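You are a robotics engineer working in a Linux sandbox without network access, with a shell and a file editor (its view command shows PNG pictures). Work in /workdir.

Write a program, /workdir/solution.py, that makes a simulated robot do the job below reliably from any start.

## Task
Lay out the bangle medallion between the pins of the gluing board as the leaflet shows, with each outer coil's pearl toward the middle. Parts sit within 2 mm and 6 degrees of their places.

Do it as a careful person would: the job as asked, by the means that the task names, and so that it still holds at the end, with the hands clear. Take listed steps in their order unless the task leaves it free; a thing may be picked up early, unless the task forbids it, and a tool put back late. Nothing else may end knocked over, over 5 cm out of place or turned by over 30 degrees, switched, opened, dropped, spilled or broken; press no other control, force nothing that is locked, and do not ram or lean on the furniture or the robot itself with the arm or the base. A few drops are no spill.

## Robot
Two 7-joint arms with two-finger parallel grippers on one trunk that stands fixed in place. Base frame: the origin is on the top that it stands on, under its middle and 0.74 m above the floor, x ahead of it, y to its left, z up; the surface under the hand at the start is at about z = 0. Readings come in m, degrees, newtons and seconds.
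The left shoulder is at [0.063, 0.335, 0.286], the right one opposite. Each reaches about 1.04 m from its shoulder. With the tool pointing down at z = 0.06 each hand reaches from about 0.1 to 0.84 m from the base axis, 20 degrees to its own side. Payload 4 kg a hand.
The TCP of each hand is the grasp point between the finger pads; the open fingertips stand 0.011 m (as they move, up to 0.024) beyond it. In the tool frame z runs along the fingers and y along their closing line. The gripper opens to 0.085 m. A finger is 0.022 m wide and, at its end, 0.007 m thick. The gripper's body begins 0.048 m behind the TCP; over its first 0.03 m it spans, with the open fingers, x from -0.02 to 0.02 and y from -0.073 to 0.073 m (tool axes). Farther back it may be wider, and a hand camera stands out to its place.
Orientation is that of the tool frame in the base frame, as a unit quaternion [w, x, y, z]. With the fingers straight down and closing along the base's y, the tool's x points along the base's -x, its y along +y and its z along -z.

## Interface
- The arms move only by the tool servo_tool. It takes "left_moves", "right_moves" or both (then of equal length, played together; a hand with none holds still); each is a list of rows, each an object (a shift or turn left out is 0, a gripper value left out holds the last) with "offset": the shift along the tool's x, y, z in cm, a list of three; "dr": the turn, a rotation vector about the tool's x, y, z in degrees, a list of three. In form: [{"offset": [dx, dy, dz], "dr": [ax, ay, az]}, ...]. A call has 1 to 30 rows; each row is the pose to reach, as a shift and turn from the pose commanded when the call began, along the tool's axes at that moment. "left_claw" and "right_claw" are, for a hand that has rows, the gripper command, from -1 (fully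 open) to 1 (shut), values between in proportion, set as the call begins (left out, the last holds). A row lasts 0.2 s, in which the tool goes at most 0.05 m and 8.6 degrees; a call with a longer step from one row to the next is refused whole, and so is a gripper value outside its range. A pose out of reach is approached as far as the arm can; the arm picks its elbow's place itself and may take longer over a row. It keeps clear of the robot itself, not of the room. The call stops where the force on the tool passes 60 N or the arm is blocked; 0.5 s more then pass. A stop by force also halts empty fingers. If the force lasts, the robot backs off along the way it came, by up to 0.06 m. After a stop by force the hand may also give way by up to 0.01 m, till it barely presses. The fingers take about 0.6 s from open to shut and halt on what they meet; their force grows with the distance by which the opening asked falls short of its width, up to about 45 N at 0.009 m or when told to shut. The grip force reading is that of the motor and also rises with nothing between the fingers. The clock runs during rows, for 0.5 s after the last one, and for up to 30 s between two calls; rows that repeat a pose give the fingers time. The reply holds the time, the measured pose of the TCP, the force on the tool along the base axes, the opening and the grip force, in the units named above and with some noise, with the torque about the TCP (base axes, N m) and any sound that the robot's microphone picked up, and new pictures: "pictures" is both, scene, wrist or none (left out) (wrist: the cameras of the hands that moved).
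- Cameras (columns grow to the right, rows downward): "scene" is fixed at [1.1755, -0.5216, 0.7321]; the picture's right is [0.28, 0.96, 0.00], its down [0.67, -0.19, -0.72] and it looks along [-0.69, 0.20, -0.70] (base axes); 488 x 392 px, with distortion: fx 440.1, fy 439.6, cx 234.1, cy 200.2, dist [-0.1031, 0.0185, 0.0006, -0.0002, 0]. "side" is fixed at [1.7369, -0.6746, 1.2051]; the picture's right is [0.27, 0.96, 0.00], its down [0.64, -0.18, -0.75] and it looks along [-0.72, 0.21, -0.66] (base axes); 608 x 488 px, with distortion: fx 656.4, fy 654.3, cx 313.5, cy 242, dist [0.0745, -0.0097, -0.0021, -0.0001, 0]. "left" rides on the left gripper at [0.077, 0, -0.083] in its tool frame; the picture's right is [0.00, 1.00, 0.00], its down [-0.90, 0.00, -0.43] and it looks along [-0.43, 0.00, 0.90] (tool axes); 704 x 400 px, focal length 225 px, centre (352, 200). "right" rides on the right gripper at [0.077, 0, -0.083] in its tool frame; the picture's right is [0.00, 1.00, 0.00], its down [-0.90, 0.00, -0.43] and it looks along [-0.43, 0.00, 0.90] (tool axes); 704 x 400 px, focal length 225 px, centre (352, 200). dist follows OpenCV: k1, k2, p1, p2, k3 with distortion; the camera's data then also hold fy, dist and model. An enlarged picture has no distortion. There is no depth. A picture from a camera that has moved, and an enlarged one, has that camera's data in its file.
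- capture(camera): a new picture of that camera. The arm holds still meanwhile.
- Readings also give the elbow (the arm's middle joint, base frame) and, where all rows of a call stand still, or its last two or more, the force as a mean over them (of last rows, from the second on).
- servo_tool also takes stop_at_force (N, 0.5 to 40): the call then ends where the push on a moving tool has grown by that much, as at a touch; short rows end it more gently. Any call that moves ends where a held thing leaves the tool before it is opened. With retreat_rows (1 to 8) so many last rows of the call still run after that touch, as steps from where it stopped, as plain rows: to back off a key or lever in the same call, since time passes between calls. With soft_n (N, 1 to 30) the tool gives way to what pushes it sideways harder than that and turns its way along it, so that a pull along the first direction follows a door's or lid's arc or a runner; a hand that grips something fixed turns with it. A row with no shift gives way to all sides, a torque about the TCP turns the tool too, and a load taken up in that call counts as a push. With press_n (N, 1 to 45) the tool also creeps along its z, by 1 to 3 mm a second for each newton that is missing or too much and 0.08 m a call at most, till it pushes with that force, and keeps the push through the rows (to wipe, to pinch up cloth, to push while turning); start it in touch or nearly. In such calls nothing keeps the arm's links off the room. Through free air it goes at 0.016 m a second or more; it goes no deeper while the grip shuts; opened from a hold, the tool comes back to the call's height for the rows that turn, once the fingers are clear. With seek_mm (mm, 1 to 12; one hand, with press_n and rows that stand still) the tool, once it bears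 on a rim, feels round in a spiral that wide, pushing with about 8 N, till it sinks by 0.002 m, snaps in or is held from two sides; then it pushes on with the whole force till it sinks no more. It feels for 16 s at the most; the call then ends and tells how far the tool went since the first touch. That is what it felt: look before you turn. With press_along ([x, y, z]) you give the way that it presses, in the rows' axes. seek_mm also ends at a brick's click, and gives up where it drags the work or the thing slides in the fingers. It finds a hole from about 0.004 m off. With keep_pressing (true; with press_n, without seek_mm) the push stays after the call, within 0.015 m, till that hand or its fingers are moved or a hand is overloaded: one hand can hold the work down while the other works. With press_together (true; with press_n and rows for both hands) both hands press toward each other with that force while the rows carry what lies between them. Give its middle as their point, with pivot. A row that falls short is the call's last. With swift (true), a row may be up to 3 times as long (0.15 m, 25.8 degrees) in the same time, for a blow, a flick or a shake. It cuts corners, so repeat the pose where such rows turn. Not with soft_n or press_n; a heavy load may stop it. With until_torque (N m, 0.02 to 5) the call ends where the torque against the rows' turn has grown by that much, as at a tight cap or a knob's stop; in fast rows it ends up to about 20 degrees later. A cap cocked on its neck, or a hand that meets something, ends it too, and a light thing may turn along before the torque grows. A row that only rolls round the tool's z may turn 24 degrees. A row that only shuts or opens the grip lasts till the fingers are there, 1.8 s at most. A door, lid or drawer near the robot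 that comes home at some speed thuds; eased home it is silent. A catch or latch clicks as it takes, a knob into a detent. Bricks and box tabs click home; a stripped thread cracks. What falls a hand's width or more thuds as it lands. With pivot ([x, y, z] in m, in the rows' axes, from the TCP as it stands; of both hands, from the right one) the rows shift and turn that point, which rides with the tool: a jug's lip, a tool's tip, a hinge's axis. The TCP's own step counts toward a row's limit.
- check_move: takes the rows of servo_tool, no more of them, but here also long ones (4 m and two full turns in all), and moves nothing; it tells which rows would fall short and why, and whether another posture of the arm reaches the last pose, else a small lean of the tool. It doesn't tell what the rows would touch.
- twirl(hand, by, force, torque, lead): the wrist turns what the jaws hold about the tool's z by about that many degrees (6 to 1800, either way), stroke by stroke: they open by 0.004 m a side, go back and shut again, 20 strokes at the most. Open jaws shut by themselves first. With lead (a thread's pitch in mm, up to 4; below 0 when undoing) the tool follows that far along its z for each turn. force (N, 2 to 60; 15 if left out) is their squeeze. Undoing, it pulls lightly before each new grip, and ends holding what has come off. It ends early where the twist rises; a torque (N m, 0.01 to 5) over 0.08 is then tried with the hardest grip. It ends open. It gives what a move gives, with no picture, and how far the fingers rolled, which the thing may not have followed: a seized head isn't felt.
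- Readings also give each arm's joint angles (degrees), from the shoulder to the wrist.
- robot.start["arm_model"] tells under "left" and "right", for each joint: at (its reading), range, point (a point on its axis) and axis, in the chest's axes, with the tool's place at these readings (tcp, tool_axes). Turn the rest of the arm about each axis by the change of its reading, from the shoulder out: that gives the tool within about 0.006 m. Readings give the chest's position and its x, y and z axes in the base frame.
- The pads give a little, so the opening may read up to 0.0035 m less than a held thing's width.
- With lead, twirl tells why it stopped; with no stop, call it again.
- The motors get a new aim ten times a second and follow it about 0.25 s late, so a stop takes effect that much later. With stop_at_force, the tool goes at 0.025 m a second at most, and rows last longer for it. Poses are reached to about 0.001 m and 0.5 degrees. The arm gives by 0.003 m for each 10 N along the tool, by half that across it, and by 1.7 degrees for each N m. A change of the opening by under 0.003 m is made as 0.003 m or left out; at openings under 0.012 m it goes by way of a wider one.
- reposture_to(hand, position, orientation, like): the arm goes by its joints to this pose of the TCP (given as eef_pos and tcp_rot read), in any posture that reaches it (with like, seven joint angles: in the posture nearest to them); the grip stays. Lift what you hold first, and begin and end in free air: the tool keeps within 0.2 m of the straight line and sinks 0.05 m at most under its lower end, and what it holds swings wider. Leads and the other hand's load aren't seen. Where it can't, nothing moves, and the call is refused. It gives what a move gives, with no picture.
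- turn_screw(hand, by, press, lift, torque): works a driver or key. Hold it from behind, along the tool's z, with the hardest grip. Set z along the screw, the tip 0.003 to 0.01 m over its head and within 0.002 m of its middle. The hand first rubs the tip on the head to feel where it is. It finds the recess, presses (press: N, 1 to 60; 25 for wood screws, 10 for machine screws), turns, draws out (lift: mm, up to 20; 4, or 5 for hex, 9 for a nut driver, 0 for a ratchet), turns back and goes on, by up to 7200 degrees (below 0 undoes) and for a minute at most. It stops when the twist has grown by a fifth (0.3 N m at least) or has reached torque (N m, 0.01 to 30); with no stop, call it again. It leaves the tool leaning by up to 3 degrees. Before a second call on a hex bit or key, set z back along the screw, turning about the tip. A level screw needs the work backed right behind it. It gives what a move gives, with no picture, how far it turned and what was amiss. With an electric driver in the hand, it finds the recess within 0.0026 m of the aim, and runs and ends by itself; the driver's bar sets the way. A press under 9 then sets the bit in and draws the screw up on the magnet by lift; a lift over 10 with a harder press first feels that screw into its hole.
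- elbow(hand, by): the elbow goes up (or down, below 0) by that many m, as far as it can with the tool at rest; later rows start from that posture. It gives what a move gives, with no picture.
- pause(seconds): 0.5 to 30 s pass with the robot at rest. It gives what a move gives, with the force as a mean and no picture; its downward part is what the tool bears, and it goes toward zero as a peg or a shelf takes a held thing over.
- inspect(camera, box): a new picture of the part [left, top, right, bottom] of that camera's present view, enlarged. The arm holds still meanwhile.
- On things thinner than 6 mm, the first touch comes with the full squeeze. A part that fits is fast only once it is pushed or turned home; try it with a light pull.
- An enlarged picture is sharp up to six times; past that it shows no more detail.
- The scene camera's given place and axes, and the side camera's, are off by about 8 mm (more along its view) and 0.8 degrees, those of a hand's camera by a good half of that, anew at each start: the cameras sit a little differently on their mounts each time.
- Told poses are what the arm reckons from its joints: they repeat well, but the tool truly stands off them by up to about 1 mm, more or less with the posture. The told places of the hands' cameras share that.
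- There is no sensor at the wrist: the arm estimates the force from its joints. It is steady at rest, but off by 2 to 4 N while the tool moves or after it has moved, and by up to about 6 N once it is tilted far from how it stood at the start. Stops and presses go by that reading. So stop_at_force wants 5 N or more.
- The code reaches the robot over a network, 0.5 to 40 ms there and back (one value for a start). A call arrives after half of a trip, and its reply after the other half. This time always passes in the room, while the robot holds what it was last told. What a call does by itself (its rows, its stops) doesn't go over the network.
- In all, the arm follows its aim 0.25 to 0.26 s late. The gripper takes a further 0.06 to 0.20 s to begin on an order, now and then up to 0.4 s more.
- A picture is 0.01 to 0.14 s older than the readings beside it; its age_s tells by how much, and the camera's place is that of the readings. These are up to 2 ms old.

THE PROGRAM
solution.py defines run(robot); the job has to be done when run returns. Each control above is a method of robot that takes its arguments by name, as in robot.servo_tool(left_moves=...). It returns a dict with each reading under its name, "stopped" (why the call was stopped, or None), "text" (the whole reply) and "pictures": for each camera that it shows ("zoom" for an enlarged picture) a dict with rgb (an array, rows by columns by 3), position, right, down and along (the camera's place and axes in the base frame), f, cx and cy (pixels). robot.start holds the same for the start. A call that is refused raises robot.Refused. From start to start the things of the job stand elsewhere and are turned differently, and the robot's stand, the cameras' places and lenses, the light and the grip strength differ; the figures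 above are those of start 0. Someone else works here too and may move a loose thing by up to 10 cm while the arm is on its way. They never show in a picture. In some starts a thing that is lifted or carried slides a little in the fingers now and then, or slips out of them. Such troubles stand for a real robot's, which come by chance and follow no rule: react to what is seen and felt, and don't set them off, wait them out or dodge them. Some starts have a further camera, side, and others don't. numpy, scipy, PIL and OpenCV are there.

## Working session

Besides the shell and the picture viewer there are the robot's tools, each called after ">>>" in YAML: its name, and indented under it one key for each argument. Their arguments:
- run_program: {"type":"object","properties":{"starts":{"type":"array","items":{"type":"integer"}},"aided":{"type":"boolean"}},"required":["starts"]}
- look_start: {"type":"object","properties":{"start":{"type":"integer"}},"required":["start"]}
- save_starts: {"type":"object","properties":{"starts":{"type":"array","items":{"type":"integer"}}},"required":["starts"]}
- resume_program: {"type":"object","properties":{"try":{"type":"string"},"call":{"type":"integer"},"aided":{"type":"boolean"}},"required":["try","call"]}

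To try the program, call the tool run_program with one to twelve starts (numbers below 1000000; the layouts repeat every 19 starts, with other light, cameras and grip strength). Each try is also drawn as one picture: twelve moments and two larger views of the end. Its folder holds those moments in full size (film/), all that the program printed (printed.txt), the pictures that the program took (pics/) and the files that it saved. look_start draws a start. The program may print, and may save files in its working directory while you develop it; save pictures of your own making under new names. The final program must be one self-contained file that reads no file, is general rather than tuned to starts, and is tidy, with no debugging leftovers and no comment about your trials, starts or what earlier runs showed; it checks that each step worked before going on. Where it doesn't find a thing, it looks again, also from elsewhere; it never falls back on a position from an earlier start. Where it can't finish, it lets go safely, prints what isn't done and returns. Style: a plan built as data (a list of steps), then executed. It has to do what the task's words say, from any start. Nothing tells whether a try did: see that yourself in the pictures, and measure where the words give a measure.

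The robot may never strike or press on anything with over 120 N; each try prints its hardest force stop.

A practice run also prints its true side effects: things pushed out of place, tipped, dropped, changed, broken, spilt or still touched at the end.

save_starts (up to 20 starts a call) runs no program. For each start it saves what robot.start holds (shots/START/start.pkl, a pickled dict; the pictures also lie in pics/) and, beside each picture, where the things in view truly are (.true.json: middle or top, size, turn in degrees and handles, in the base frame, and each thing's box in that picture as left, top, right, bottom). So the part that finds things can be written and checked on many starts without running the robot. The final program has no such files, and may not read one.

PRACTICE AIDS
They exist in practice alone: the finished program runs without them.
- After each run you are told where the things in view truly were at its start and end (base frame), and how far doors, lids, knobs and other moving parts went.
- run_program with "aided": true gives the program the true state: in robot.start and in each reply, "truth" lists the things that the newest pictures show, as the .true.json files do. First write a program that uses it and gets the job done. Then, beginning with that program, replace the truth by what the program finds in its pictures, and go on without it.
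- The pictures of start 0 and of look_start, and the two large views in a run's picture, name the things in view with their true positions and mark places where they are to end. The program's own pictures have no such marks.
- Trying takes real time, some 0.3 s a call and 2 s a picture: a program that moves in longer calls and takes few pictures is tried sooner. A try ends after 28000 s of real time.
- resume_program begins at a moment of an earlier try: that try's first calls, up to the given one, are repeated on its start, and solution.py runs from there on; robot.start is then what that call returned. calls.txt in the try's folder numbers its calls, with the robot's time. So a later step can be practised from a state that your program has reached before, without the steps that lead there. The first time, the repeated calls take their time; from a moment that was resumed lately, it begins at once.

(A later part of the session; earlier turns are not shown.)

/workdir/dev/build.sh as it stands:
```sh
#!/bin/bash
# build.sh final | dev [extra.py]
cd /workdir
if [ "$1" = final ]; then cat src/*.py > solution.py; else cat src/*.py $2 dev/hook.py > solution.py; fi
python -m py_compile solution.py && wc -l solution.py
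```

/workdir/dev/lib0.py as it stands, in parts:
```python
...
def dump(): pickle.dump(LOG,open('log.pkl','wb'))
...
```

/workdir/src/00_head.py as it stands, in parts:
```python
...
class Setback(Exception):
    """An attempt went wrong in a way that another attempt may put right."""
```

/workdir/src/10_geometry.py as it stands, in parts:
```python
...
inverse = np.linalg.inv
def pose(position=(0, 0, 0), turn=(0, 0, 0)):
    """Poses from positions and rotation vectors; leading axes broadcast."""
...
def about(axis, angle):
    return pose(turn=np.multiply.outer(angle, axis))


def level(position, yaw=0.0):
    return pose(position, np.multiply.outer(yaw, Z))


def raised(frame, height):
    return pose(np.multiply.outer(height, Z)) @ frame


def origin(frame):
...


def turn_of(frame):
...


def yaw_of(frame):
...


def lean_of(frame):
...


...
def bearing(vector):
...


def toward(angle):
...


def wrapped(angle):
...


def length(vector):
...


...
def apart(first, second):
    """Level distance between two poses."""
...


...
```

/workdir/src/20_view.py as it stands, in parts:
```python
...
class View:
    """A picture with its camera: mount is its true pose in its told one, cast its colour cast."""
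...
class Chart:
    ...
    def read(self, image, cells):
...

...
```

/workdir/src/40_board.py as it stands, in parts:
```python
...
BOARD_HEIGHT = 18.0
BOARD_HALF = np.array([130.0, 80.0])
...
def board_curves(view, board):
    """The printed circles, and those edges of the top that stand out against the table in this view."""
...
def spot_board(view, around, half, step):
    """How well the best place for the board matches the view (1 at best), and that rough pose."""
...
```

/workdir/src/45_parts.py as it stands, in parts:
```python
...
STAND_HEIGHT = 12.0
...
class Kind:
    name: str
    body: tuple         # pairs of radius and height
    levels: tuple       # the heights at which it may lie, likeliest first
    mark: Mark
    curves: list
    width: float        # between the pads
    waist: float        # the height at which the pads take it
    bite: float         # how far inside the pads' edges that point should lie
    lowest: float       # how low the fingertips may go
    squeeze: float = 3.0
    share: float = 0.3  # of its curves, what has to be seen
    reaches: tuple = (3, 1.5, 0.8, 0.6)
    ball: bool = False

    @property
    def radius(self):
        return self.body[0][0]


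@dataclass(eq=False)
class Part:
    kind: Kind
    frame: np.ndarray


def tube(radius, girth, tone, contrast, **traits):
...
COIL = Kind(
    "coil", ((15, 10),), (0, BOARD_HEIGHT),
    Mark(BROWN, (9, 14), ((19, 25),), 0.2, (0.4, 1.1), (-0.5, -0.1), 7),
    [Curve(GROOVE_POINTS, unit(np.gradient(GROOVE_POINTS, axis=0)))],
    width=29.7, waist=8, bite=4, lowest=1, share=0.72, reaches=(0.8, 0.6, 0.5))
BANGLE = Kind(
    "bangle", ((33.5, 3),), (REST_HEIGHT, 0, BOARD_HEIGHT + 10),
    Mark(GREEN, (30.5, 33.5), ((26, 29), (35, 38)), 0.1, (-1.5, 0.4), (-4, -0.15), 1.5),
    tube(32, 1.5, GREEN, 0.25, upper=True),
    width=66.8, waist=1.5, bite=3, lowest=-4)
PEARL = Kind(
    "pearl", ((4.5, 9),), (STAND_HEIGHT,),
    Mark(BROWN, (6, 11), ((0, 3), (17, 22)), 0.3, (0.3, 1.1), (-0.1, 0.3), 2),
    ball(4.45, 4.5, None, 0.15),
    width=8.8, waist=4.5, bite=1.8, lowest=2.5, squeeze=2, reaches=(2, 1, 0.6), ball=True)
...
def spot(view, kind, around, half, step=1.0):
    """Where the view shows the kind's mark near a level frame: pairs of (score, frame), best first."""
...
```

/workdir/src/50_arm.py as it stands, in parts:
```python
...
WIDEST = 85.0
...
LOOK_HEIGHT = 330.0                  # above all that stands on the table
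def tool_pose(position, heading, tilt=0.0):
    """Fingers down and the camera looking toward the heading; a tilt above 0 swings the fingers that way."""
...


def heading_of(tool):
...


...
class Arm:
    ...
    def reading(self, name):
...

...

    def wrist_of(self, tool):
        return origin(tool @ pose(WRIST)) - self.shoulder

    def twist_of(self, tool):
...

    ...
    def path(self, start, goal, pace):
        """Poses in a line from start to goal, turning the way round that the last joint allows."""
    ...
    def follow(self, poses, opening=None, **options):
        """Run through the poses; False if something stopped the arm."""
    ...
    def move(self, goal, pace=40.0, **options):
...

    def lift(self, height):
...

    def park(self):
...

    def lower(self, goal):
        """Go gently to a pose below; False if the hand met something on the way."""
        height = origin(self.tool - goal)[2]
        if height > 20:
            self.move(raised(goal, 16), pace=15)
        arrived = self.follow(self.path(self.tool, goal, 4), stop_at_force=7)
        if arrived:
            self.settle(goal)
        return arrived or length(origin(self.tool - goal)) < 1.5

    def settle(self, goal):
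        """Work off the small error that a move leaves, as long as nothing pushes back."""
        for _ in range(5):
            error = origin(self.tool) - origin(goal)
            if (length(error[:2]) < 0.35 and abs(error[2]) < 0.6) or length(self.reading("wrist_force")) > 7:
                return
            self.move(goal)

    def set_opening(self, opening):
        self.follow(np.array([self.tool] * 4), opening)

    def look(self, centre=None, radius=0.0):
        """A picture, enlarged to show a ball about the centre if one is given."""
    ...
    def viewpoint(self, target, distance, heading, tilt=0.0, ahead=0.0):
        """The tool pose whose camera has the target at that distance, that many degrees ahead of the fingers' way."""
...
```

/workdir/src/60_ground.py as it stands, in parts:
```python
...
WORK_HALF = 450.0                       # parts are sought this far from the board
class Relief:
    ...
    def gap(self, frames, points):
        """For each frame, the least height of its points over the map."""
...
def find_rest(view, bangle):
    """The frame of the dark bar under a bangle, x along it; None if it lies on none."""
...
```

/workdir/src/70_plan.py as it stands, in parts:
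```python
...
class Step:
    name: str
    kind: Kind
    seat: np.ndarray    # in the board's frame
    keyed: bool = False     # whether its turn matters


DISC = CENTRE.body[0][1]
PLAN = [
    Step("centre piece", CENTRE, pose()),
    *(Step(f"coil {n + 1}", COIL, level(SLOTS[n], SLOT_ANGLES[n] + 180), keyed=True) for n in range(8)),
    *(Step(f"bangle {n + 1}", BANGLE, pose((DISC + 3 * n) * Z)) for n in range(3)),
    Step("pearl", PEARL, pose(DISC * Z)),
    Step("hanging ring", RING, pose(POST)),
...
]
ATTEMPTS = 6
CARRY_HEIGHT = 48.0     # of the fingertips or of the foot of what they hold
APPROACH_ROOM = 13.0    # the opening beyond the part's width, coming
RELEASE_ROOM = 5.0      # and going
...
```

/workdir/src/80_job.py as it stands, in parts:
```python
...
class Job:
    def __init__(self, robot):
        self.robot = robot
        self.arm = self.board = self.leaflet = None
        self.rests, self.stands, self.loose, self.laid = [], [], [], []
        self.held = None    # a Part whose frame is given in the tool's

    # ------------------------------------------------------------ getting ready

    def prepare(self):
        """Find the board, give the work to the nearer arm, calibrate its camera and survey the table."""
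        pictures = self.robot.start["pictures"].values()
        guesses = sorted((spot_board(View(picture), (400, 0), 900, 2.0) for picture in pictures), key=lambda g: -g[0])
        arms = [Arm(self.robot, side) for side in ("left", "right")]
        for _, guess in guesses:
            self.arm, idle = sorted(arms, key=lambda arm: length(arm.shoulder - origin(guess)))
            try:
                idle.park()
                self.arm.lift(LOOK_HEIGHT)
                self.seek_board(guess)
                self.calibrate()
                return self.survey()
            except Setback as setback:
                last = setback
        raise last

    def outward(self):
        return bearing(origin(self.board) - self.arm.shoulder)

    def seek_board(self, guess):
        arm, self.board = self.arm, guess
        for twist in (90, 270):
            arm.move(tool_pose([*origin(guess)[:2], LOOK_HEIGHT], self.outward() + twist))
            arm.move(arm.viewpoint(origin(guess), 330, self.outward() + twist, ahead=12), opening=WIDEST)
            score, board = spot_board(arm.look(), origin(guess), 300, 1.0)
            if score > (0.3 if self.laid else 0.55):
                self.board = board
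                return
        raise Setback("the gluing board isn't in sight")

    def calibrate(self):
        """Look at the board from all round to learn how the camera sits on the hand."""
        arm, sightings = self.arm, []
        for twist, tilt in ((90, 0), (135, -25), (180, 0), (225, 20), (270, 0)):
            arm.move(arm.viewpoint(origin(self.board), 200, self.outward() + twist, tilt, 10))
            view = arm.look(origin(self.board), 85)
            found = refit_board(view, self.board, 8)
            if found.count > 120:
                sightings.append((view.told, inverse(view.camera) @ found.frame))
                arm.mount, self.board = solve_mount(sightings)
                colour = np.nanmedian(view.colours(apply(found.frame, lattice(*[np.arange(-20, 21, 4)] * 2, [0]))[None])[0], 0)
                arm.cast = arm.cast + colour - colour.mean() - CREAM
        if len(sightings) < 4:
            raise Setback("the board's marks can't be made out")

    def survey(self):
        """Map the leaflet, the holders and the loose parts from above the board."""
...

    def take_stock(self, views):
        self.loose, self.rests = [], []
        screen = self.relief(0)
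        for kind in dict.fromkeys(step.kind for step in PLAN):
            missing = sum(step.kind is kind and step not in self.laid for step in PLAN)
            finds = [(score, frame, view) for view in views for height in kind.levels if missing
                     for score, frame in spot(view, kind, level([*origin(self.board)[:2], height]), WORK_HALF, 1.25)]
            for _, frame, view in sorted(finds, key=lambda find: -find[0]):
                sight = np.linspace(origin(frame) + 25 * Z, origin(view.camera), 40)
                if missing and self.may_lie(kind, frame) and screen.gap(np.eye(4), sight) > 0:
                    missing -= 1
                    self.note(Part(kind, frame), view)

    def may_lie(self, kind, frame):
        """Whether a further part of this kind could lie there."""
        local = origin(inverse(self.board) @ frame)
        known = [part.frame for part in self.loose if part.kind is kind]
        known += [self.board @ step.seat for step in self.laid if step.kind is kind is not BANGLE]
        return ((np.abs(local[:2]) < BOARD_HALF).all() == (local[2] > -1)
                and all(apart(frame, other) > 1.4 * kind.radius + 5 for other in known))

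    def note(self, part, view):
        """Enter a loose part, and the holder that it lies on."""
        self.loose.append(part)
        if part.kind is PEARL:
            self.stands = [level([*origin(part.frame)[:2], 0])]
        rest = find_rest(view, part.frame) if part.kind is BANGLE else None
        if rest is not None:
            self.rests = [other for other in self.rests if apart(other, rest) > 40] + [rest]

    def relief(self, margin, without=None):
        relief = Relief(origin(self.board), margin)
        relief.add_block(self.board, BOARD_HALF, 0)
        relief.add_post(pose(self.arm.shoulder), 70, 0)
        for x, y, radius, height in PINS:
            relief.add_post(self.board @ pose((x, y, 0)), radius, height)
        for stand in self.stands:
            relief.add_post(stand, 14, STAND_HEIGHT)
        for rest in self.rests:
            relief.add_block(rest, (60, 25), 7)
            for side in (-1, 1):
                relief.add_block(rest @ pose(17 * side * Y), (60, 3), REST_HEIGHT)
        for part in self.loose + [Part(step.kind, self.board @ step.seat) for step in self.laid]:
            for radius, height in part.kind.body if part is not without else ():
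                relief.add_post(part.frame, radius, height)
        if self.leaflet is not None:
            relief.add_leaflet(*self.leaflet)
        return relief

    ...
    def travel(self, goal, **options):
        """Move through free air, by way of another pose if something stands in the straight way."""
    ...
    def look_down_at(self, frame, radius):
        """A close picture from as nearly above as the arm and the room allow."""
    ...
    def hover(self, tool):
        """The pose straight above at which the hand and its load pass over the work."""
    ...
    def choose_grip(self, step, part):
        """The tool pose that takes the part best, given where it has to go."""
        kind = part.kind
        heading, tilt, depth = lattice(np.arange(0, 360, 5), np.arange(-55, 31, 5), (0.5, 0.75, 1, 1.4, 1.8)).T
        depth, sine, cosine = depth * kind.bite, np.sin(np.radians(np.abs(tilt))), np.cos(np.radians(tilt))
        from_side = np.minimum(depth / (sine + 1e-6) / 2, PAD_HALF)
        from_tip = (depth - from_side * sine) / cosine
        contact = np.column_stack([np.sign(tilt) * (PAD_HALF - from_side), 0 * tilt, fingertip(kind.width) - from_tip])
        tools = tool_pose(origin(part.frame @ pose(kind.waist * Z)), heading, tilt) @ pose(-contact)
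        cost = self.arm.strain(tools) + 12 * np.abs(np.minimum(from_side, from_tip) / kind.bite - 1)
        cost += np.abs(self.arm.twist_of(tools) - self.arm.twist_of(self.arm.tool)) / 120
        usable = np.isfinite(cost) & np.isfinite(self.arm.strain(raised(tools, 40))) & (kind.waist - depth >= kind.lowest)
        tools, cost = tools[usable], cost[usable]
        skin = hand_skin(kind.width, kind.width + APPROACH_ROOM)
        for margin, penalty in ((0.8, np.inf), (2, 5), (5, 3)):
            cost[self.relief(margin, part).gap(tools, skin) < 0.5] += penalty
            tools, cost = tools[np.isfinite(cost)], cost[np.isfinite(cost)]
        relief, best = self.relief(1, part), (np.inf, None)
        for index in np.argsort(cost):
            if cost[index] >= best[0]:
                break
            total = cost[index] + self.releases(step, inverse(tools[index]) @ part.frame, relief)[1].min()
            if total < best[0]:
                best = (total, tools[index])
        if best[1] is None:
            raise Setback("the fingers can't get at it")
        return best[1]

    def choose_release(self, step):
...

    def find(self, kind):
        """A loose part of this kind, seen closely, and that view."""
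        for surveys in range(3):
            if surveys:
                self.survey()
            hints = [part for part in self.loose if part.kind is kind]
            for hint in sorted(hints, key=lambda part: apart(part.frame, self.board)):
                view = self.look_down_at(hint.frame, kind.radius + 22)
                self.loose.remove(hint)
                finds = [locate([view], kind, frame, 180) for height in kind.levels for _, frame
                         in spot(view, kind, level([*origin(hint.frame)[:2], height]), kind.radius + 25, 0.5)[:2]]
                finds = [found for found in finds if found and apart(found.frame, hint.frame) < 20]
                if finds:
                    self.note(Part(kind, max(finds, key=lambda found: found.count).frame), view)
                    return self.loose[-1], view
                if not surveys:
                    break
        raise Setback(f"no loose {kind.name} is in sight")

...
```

```bash
cd /workdir && python - <<'E'
s=open('src/80_job.py').read()
s=s.replace('''        self.held = None    # a Part whose frame is given in the tool's
''','''        self.held = None    # a Part whose frame is given in the tool's
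        self.grips = []     # the tool poses at which the present step has taken hold so far
''')
a=s.index("    def prepare(self):"); b=s.index("    def calibrate(self):")
s=s[:a]+'''    def prepare(self):
        """Find the board, give the work to the nearer arm, calibrate its camera and survey the table."""
        pictures = self.robot.start["pictures"].values()
        guesses = sorted((spot_board(View(picture), (400, 0), 900, 2.0) for picture in pictures), key=lambda g: -g[0])
        arms = [Arm(self.robot, side) for side in ("left", "right")]
        for _, self.board in guesses:
            self.arm, idle = sorted(arms, key=lambda arm: length(arm.shoulder - origin(self.board)))
            try:
                idle.park()
                self.arm.lift(LOOK_HEIGHT)
                self.arm.move(tool_pose([*origin(self.board)[:2], LOOK_HEIGHT], self.outward() + 90))
                self.seek_board()
                self.calibrate()
                return self.survey()
            except Setback as setback:
                print(f"Getting ready: {setback}.")
        raise Setback("the work can't be made out")

    def outward(self):
        return bearing(origin(self.board) - self.arm.shoulder)

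    def seek_board(self):
        for twist in (90, 270):
            self.travel(self.arm.viewpoint(origin(self.board), 330, self.outward() + twist, ahead=12), opening=WIDEST)
            score, board = spot_board(self.arm.look(), origin(self.board), 300, 1.0)
            if score > (0.3 if self.laid else 0.55):
                self.board = board
                return
        raise Setback("the gluing board isn't in sight")

    def look_over_board(self):
        """Measure the board's place from above, seeking it first if it has been moved."""
        for _ in range(2):
            found = refit_board(self.look_down_at(self.board, 110), self.board, 8)
            if found.count > 90:
                self.board = level(origin(found.frame), yaw_of(found.frame))
                return
            self.seek_board()
        raise Setback("the board's marks can't be made out")

'''+s[b:]
a=s.index("    def take_stock(self, views):"); b=s.index("    def relief(self")
s=s[:a]+'''    def take_stock(self, views):
        self.loose, self.rests = [part for part in self.loose if part.sure], []
        screen = self.relief(0)
        for kind in dict.fromkeys(step.kind for step in PLAN):
            missing = (sum(step.kind is kind and step not in self.laid for step in PLAN)
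                       - sum(part.kind is kind for part in self.loose))
            finds = [(score, frame, view) for view in views for height in kind.levels if missing > 0
                     for score, frame in spot(view, kind, level([*origin(self.board)[:2], height]), WORK_HALF, 1.25)]
            for _, frame, view in sorted(finds, key=lambda find: -find[0]):
                sight = np.linspace(origin(frame) + 25 * Z, origin(view.camera), 40)
                if missing and self.may_lie(frame) and self.is_new(kind, frame) and screen.gap(np.eye(4), sight) > 0:
                    missing -= 1
                    self.note(Part(kind, frame), view)
        self.loose.sort(key=lambda part: apart(part.frame, self.board))

    def may_lie(self, frame):
        """Whether a frame has the board's height just where it is over the board."""
        local = origin(inverse(self.board) @ frame)
        return (np.abs(local[:2]) < BOARD_HALF).all() == (origin(frame)[2] > BOARD_HEIGHT - 1)

    def is_new(self, kind, frame):
        """Whether a part there would be none of those known."""
        loose = [part.frame for part in self.loose if part.kind is kind]
        laid = [self.board @ step.seat for step in self.laid if step.kind is kind]
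        return (all(apart(frame, other) > 0.7 * kind.radius + 5 for other in loose)
                and all(apart(frame, other) > 3 or origin(frame - other)[2] > 1.5 for other in laid))

    def note(self, part, view):
        """Enter a loose part, and the holder that it lies on."""
        self.loose.insert(0, part)
        if part.kind is PEARL and abs(origin(part.frame)[2] - STAND_HEIGHT) < 2:
            self.stands = [level([*origin(part.frame)[:2], 0])]
        rest = find_rest(view, part.frame) if part.kind is BANGLE else None
        if rest is not None:
            self.rests = [other for other in self.rests if apart(other, rest) > 40] + [rest]

'''+s[b:]
s=s.replace('''        cost += np.abs(self.arm.twist_of(tools) - self.arm.twist_of(self.arm.tool)) / 120
''','''        cost += np.abs(self.arm.twist_of(tools) - self.arm.twist_of(self.arm.tool)) / 120
        cost += 60 * np.abs(tools[:, :3, 1] @ part.frame[:3, 2])
        for earlier in self.grips:
            cost += 8 * (apart(tools, earlier) < 30) * (np.abs(wrapped(heading - heading_of(earlier))) < 20)
''')
a=s.index("    def find(self, kind):")
s=s[:a]+'''    def make_out(self, view, kind, near, doubt):
        """A loose part of this kind near a frame, at whatever height and lean it lies; or None."""
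        flat = [level([*origin(near)[:2], height]) for height in kind.levels]
        flat = [guess for guess in flat if self.may_lie(guess)]
        leans = [pose(kind.radius * np.sin(np.radians(lean)) * Z, lean * toward(float(way)))
                 for lean, step in ((12, 60), (24, 45), (36, 30)) for way in range(0, 360, step) if not kind.ball]
        for guesses in ([near, *flat], [flat[-1] @ lean for lean in leans if flat]):
            finds = [locate(view, kind, guess, doubt) for guess in guesses]
            finds = [found for found in finds if found and self.is_new(kind, found.frame)]
            if finds:
                return Part(kind, max(finds, key=lambda found: found.count).frame, sure=True)
        return None

    def find(self, kind):
        """A loose part of this kind, seen from close by."""
        for surveys in range(3):
            if surveys:
                self.survey()
            for hint in [part for part in self.loose if part.kind is kind][:None if surveys else 1]:
                view = self.look_down_at(hint.frame, kind.radius + 22)
                self.loose.remove(hint)
                part = self.make_out(view, kind, hint.frame, 12)
                if part:
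                    self.note(part, view)
                    return part
        raise Setback(f"no loose {kind.name} is in sight")

    def behold(self, kind, frame):
        """The part at about that frame, seen from where the hand is; or None."""
        return locate(self.arm.look(origin(frame @ pose(kind.waist * Z)), kind.radius + 8), kind, frame)

    def pick(self, step, part):
        arm, kind = self.arm, part.kind
        grip = self.choose_grip(step, part)
        self.travel(self.hover(grip), opening=kind.width + APPROACH_ROOM)
        found = self.behold(kind, part.frame)
        if not found:
            raise Setback("it is no longer where it was")
        self.grips.append(pose(origin(found.frame - part.frame)) @ grip)
        part.frame = steadied(found.frame, part.frame)
        if not arm.lower(self.grips[-1]):
            raise Setback("the fingers met something")
        arm.set_opening(kind.width - kind.squeeze)
        if not arm.holds:
            raise Setback("the fingers closed on nothing")
        self.held = Part(kind, inverse(arm.tool) @ part.frame)
        self.loose.remove(part)
        arm.move(self.hover(arm.tool), pace=10)

    def check_hold(self):
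        """See how the part sits in the fingers now."""
        frame = self.arm.tool @ self.held.frame
        found = self.behold(self.held.kind, frame) if self.arm.holds else None
        if not found:
            raise Setback("it isn't to be seen in the fingers")
        self.held.frame = inverse(self.arm.tool) @ steadied(found.frame, frame)

    def check_board(self):
        """Measure the board's place anew in this posture of the arm."""
        view = self.arm.look(np.append(origin(self.arm.tool)[:2], BOARD_HEIGHT), 75)
        found = fit([view], board_curves(view, self.board), self.board, (1.5, 0.7, 0.15, 0.7), (2.5, 1.5, 1, 0.7))
        if found.count < 25:
            raise Setback("the board isn't where it was")
        self.board = level(origin(found.frame), yaw_of(found.frame))

    def place(self, step):
        arm = self.arm
        self.travel(self.hover(self.choose_release(step)))
        self.check_board()
        for _ in range(5):
            self.check_hold()
            goal = self.choose_release(step)
            height, turn = origin(arm.tool - goal)[2], length(turn_of(inverse(goal) @ arm.tool))
            if height < 1.5 and apart(arm.tool, goal) < 1.5 and turn < 2 and arm.settle(goal):
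                break
            arm.move(raised(arm.tool, max(10 - height, 0)), pace=10)
            arm.move(raised(goal, 10), pace=10)
            arm.settle(raised(goal, 10))
            if not arm.lower(goal):
                arm.move(raised(arm.tool, 8), pace=10)
        else:
            raise Setback("it doesn't go down between the pins")
        self.let_go()

    def let_go(self):
        self.arm.set_opening(self.held.kind.width + RELEASE_ROOM)
        self.held = None
        self.arm.move(self.hover(self.arm.tool), pace=8)

    def verify(self, step, allowed):
        """Look whether the part lies on its seat; if it doesn't, it counts as loose again."""
        seat, kind = self.board @ step.seat, step.kind
        found = self.behold(kind, seat)
        if found and seated(step, seat, found.frame, allowed):
            return
        if step in self.laid:
            self.laid.remove(step)
        view = self.look_down_at(seat, kind.radius + 22)
        self.check_board()
        part = self.make_out(view, kind, seat, 12)
        if part and seated(step, self.board @ step.seat, part.frame, 0.85):
            self.laid.append(step)
            return
        self.loose.insert(0, part or Part(kind, seat))
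        raise Setback("it doesn't lie on its seat")

    def recover(self):
        """Get the hand up and empty after a setback."""
        arm, held = self.arm, self.held
        if held and not arm.holds:
            self.held = None
            self.loose.insert(0, Part(held.kind, level(origin(arm.tool @ held.frame) * [1, 1, 0])))
        arm.move(self.hover(arm.tool), pace=10)
        if self.held:
            self.travel(self.hover(self.grips[-1]))
            arm.lower(raised(self.grips[-1], 0.5))
            self.loose.insert(0, Part(held.kind, arm.tool @ held.frame))
            self.let_go()

    def work(self, step):
        """Carry out a step, starting it afresh after each setback."""
        self.grips = []
        for attempt in range(ATTEMPTS):
            try:
                if attempt:
                    self.recover()
                if attempt > 1:
                    self.look_over_board()
                    self.survey()
                self.pick(step, self.find(step.kind))
                self.place(step)
                self.laid.append(step)
                return self.verify(step, 0.55)
            except (Setback, self.robot.Refused) as setback:
                print(f"{step.name}: {setback}.")
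        raise Setback(f"the {step.name} can't be laid")

    def review(self):
        """Look over the finished work; what isn't on its seat is taken off the list of laid parts."""
        self.look_over_board()
        for step in PLAN:
            try:
                if not step.covered:
                    self.verify(step, 0.85)
            except Setback as setback:
                print(f"{step.name}: {setback}.")

    def retire(self):
        """Let go of what is held and take the hand clear of the work."""
        try:
            self.recover()
            self.travel(tool_pose([*origin(self.board)[:2], 200], self.outward() + 180), opening=WIDEST)
        except (Setback, self.robot.Refused) as setback:
            print(f"The hand can't be taken clear: {setback}.")


def steadied(frame, earlier):
    """A part's new frame, but with its earlier turn where the change is within what pictures can tell."""
    turn = yaw_of(inverse(earlier) @ frame)
    return frame @ about(Z, -turn) if abs(turn) < 3.5 else frame


def seated(step, seat, frame, allowed):
    """Whether a part lies on its seat, within that share of the tolerances."""
    miss = inverse(seat) @ frame
    turn = max(lean_of(miss), abs(yaw_of(miss)) * step.keyed)
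    return (length(origin(miss)[:2]) < allowed * TOLERANCE[0] + 0.2 and abs(origin(miss)[2]) < 1.5
            and turn < allowed * TOLERANCE[1])


def run(robot):
    job = Job(robot)
    try:
        job.prepare()
        for _ in range(3):
            for step in PLAN:
                if step not in job.laid:
                    job.work(step)
            job.review()
            if len(job.laid) == len(PLAN):
                break
    except (Setback, robot.Refused) as setback:
        print(f"Stopping: {setback}.")
    job.retire()
    missing = [step.name for step in PLAN if step not in job.laid]
    print(f"Not done: {', '.join(missing)}." if missing else "The medallion is laid out.")
'''
open('src/80_job.py','w').write(s)

s=open('src/45_parts.py').read()
s=s.replace('''    kind: Kind
    frame: np.ndarray
''','''    kind: Kind
    frame: np.ndarray
    sure: bool = False      # whether it has been seen from close by
''')
open('src/45_parts.py','w').write(s)

s=open('src/70_plan.py').read()
s=s.replace('''    keyed: bool = False     # whether its turn matters
''','''    keyed: bool = False     # whether its turn matters
    covered: bool = False   # whether later parts hide it
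''')
s=s.replace('CENTRE, pose()),','CENTRE, pose(), covered=True),').replace('pose((DISC + 3 * n) * Z)) for','pose((DISC + 3 * n) * Z), covered=n < 2) for')
s=s.replace("ATTEMPTS = 6\n","TOLERANCE = (2.0, 6.0)\nATTEMPTS = 6\n")
open('src/70_plan.py','w').write(s)

s=open('src/50_arm.py').read()
s=s.replace('''    def wrist_of(self, tool):''','''    @property
    def holds(self):
        return self.reading("gripper_force") > 3

    def wrist_of(self, tool):''')
a=s.index("    def lower(self"); b=s.index("    def set_opening")
s=s[:a]+'''    def lower(self, goal):
        """Go gently to a pose below; False if the hand met something on the way."""
        if origin(self.tool - goal)[2] > 20:
            self.move(raised(goal, 16), pace=15)
        if self.follow(self.path(self.tool, goal, 4), stop_at_force=7):
            self.settle(goal)
        return length(origin(self.tool - goal)) < 2

    def settle(self, goal):
        """Work off the small error that a move leaves, as long as nothing pushes back; whether the tool is near."""
        for _ in range(6):
            error = origin(self.tool - goal)
            if (length(error[:2]) < 0.4 and abs(error[2]) < 0.7) or length(self.reading("wrist_force")) > 7:
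                break
            self.move(goal)
        return apart(self.tool, goal) < 0.8

'''+s[b:]
open('src/50_arm.py','w').write(s)
E
cat > dev/hook.py <<'E'


# ---- development hooks (not part of the final program)
import pickle as _pickle, time as _time, sys as _sys, traceback as _tb
_LOG=[]; _TXT=[]; _J=[None]; _STEP=['']; _TRUTH=[None]; _QUIET=[0]; _SETTLE=[]
_NAMES={'centre piece':'pink centre piece','coil':'pearl coil','bangle':'thin bangle','pearl':'loose pearl','hanging ring':'hanging ring','pompom':'tight pompom'}
class _Proxy:
    def __init__(s,r): s._r=r; s.n=0
    def __getattr__(s,k):
        f=getattr(s._r,k)
        if k in ('servo_tool','inspect','capture'):
            def g(**kw):
                s.n+=1; r=f(**kw)
                if k!='servo_tool': _TRUTH[0]=r.get('truth')
                return r
            return g
        return f
def _say(*a): _TXT.append(' '.join(str(x) for x in a))
def _six(T): return np.r_[origin(T),turn_of(T)].round(2)
def _hd(a,T): return 'p%s h%.0f tw%.0f lean%.0f wr%.0f'%(origin(T).round(1),wrapped(heading_of(T)),a.twist_of(T),lean_of(T),length(a.wrist_of(T)))
def _things():
    t=_TRUTH[0]
    return (t.get('things',[]) if isinstance(t,dict) else t) or []
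def _vs(kind,fr):
    c=[t for t in _things() if t['name']==_NAMES[kind.name] or (kind is PEARL and 'pearl' in t['name'] and 'coil' not in t['name'] and 'stand' not in t['name'])]
    if not c: return ''
    t=min(c,key=lambda t:length(1000*np.array(t['centre'])-origin(fr)))
    return 'TRUTH d%s z%.0f'%((origin(fr)[:2]-1000*np.array(t['centre'][:2])).round(1),origin(fr)[2]-1000*t['foot_top_z'][0])+(' dyaw %.1f'%wrapped(yaw_of(fr)-180-t['yaw']) if kind is COIL else '')+(' tilt %s'%t['tilt'] if t['tilt'] else '')
_look=Arm.look
def _logged(self,centre=None,radius=0.0):
    v=_look(self,centre,radius); f=_sys._getframe(1); j=_J[0]
    if f.f_code.co_name=='behold': f=f.f_back
    v.index=len(_LOG)
    _LOG.append(dict(tag=f.f_code.co_name,step=_STEP[0],told=v.told,focal=v.focal,middle=v.middle,mount=v.mount,cast=self.cast,png=cv2.imencode('.jpg',v.rgb,[1,98])[1],tool=self.tool,opening=self.opening,centre=centre,side=self.side,time=self.reply['time'],q=self.reading('joint angles'),board=j and j.board,fits=[],held=j and j.held and j.held.frame,truth=_things()))
    _say('  view',v.index,f.f_code.co_name,'c%d t%.0f'%(self.robot.n,self.reply['time']),_hd(self,self.tool),'q',self.reading('joint angles').round().astype(int),'F',self.reading('wrist_force'),'op %.1f/%.0f'%(self.opening,self.reading('gripper_force')))
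    return v
Arm.look=_logged
_locate=locate
def locate(view,kind,guess,*a,**k):
    r=_locate(view,kind,guess,*a,**k)
    _LOG[view.index]['fits'].append(dict(kind=kind.name,guess=guess,frame=r and r.frame,share=r and r.share))
    if r or not _QUIET[0]: _say('    locate',kind.name,*(('at',origin(r.frame).round(1),'yaw %.1f lean %.1f'%(yaw_of(r.frame),lean_of(r.frame)),'moved',origin(r.frame-guess).round(1),'%.1f'%wrapped(yaw_of(r.frame)-yaw_of(guess)),'share %.2f/%d'%(r.share,r.count),_vs(kind,r.frame)) if r else ('NONE',)))
    return r
_fit=fit
def fit(*a):
    r=_fit(*a)
    if _sys._getframe(1).f_code.co_name=='check_board': _say('    board',origin(r.frame).round(2),'%.2f'%yaw_of(r.frame),'share %.2f/%d'%(r.share,r.count))
    return r
_refit=refit_board
def refit_board(*a):
    r=_refit(*a); _say('    refit',origin(r.frame).round(2),'%.2f'%yaw_of(r.frame),'share %.2f/%d'%(r.share,r.count)); return r
def _wrap(cls,name,after,quiet=0):
    f=getattr(cls,name)
    def g(self,*a,**k):
        t=_time.process_time(); _QUIET[0]+=quiet
        try: r=f(self,*a,**k)
        except Setback as e: _say('!!',name,e); raise
        finally: _QUIET[0]-=quiet
        after(self,r,a,_time.process_time()-t); return r
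    g.__name__=name; setattr(cls,name,g)
_wrap(Job,'choose_grip',lambda j,r,a,t:_say('  grip',_hd(j.arm,r),'held',origin(inverse(r)@a[1].frame).round(1),'cpu %.1f'%t))
_wrap(Job,'make_out',lambda j,r,a,t:_say('    made out',r and _six(r.frame),'cpu %.1f'%t),1)
_wrap(Job,'check_hold',lambda j,r,a,t:_say('    held',origin(j.held.frame).round(1)))
_wrap(Job,'calibrate',lambda j,r,a,t:_say('mount',_six(j.arm.mount),'board',origin(j.board).round(2),'%.2f'%yaw_of(j.board),'cast',j.arm.cast))
_wrap(Job,'survey',lambda j,r,a,t:_say('survey cpu %.1f'%t,' '.join('%s(%d,%d,%d)'%(p.kind.name[:2],*origin(p.frame).round()) for p in j.loose),'leaflet',j.leaflet and (_six(j.leaflet[0]).round(),round(j.leaflet[1])),'rests',len(j.rests)))
_wrap(Job,'recover',lambda j,r,a,t:_say('  recovered'))
_wrap(Job,'pick',lambda j,r,a,t:_say('    picked op %.1f/%.0f'%(j.arm.opening,j.arm.reading('gripper_force')),origin(j.held.frame).round(1)))
_wrap(Job,'place',lambda j,r,a,t:None)
_wrap(Job,'find',lambda j,r,a,t:None)
_wrap(Arm,'lower',lambda m,r,a,t:_say('    lower',r,'err',origin(m.tool-a[0]).round(1),'F',m.reading('wrist_force')))
_follow=Arm.follow
def _fl(self,poses,opening=None,**o):
    before=self.tool; r=_follow(self,poses,opening,**o)
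    _SETTLE.append((before,poses[-1],self.tool,len(poses),_sys._getframe(2).f_code.co_name,self.reading('joint angles')))
    if not r: _say('    STOPPED',self.reply['stopped'],_hd(self,self.tool),'goal',_hd(self,poses[-1]),'q',self.reading('joint angles').round(),'F',self.reading('wrist_force'))
    return r
Arm.follow=_fl
_seated=seated
def seated(step,seat,frame,al):
    r=_seated(step,seat,frame,al); m=inverse(seat)@frame; _say('  seated',step.name,r,origin(m).round(1),'lean %.1f'%lean_of(m),'yaw %.1f'%yaw_of(m) if step.keyed else ''); return r
_work=Job.work
def _l(self,step):
    _STEP[0]=step.name; _say('==',step.name); return _work(self,step)
Job.work=_l
_review=Job.review
def _r(self):
    _STEP[0]='review'; _say('== review'); return _review(self)
Job.review=_r
_init=Job.__init__
def _i(self,*a): _J[0]=self; _init(self,*a)
Job.__init__=_i
_run=run
def run(robot):
    np.set_printoptions(precision=2,suppress=True,linewidth=250)
    t=_time.time(); del _LOG[:],_TXT[:],_SETTLE[:]
    try: _run(_Proxy(robot))
    except Exception: _say(_tb.format_exc()); print(_tb.format_exc()[-600:])
    finally:
        _pickle.dump(_LOG,open('views.pkl','wb')); _pickle.dump(_SETTLE,open('moves.pkl','wb')); open('trace.txt','w').write('\n'.join(_TXT)+'\n'); print('real %.0f s, %d pictures'%(_time.time()-t,len(_LOG)))
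E
dev/build.sh dev; python -c "
import pyflakes" 2>&1
```

```text
1319 solution.py
Traceback (most recent call last):
  File "<string>", line 2, in <module>
    import pyflakes
ModuleNotFoundError: No module named 'pyflakes'
```

>>> run_program:
  starts: [1]
  aided: true

```text
start 1: the program ran to its end; ended at 257 s after 203 calls; force stops 0; side effects: none; picture: runs/012_start1/film.png
truly, at the start (base frame, m): pink centre piece middle [0.471, -0.198, 0.006], turned -44.0 degrees; pearl coil middle [0.626, -0.338, 0.005], turned -53.0 degrees; pearl coil middle [0.658, -0.469, 0.005], turned 154.0 degrees; pearl coil middle [0.626, -0.521, 0.005], turned -130.0 degrees; pearl coil middle [0.735, -0.457, 0.005], turned -51.0 degrees; pearl coil middle [0.564, -0.565, 0.005], turned 78.0 degrees; pearl coil middle [0.624, -0.606, 0.005], turned -108.0 degrees; pearl coil middle [0.518, -0.627, 0.005], turned 147.0 degrees; pearl coil middle [0.682, -0.566, 0.005], turned 64.0 degrees; thin bangle middle [0.347, -0.234, 0.018], turned 138.0 degrees; thin bangle middle [0.281, -0.306, 0.018], turned 138.0 degrees; thin bangle middle [0.215, -0.379, 0.018], turned 138.0 degrees; hanging ring middle [0.387, -0.317, 0.004], turned 105.0 degrees; tight pompom middle [0.304, -0.405, 0.017], turned -93.0 degrees; medallion leaflet middle [0.223, -0.666, 0.133], turned 137.0 degrees; gluing board middle [0.497, -0.451, 0.016], turned 135.0 degrees
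truly, at the end (base frame, m): pink centre piece middle [0.497, -0.451, 0.024], turned -74.0 degrees; pearl coil middle [0.626, -0.338, 0.005], turned -53.0 degrees; pearl coil middle [0.658, -0.469, 0.005], turned 154.0 degrees; pearl coil middle [0.462, -0.485, 0.033], turned -132.0 degrees; pearl coil middle [0.735, -0.457, 0.005], turned -51.0 degrees; pearl coil middle [0.463, -0.487, 0.023], turned -127.0 degrees; pearl coil middle [0.624, -0.606, 0.005], turned -108.0 degrees; pearl coil middle [0.518, -0.627, 0.005], turned 147.0 degrees; pearl coil middle [0.682, -0.566, 0.005], turned 64.0 degrees; thin bangle middle [0.347, -0.234, 0.018], turned 138.0 degrees; thin bangle middle [0.281, -0.306, 0.018], turned 138.0 degrees; thin bangle middle [0.215, -0.379, 0.018], turned 138.0 degrees; loose pearl middle [0.468, -0.291, 0.017], turned 144.0 degrees; hanging ring middle [0.387, -0.317, 0.004], turned 105.0 degrees; tight pompom middle [0.304, -0.405, 0.017], turned -93.0 degrees; gluing board middle [0.497, -0.451, 0.016], turned 135.0 degrees
coil 1: it doesn't lie on its seat.
coil 1: the arm stopped short (stopped in row 2 (right hand): the held thing left the tool; the commanded pose is now the measured one).
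coil 1: it doesn't lie on its seat.
coil 1: it is no longer where it was.
coil 1: it is no longer where it was.
coil 1: it is no longer where it was.
Stopping: the coil 1 can't be laid.
Not done: coil 1, coil 2, coil 3, coil 4, coil 5, coil 6, coil 7, coil 8, bangle 1, bangle 2, bangle 3, pearl, hanging ring, pompom.
real 181 s, 80 pictures
```

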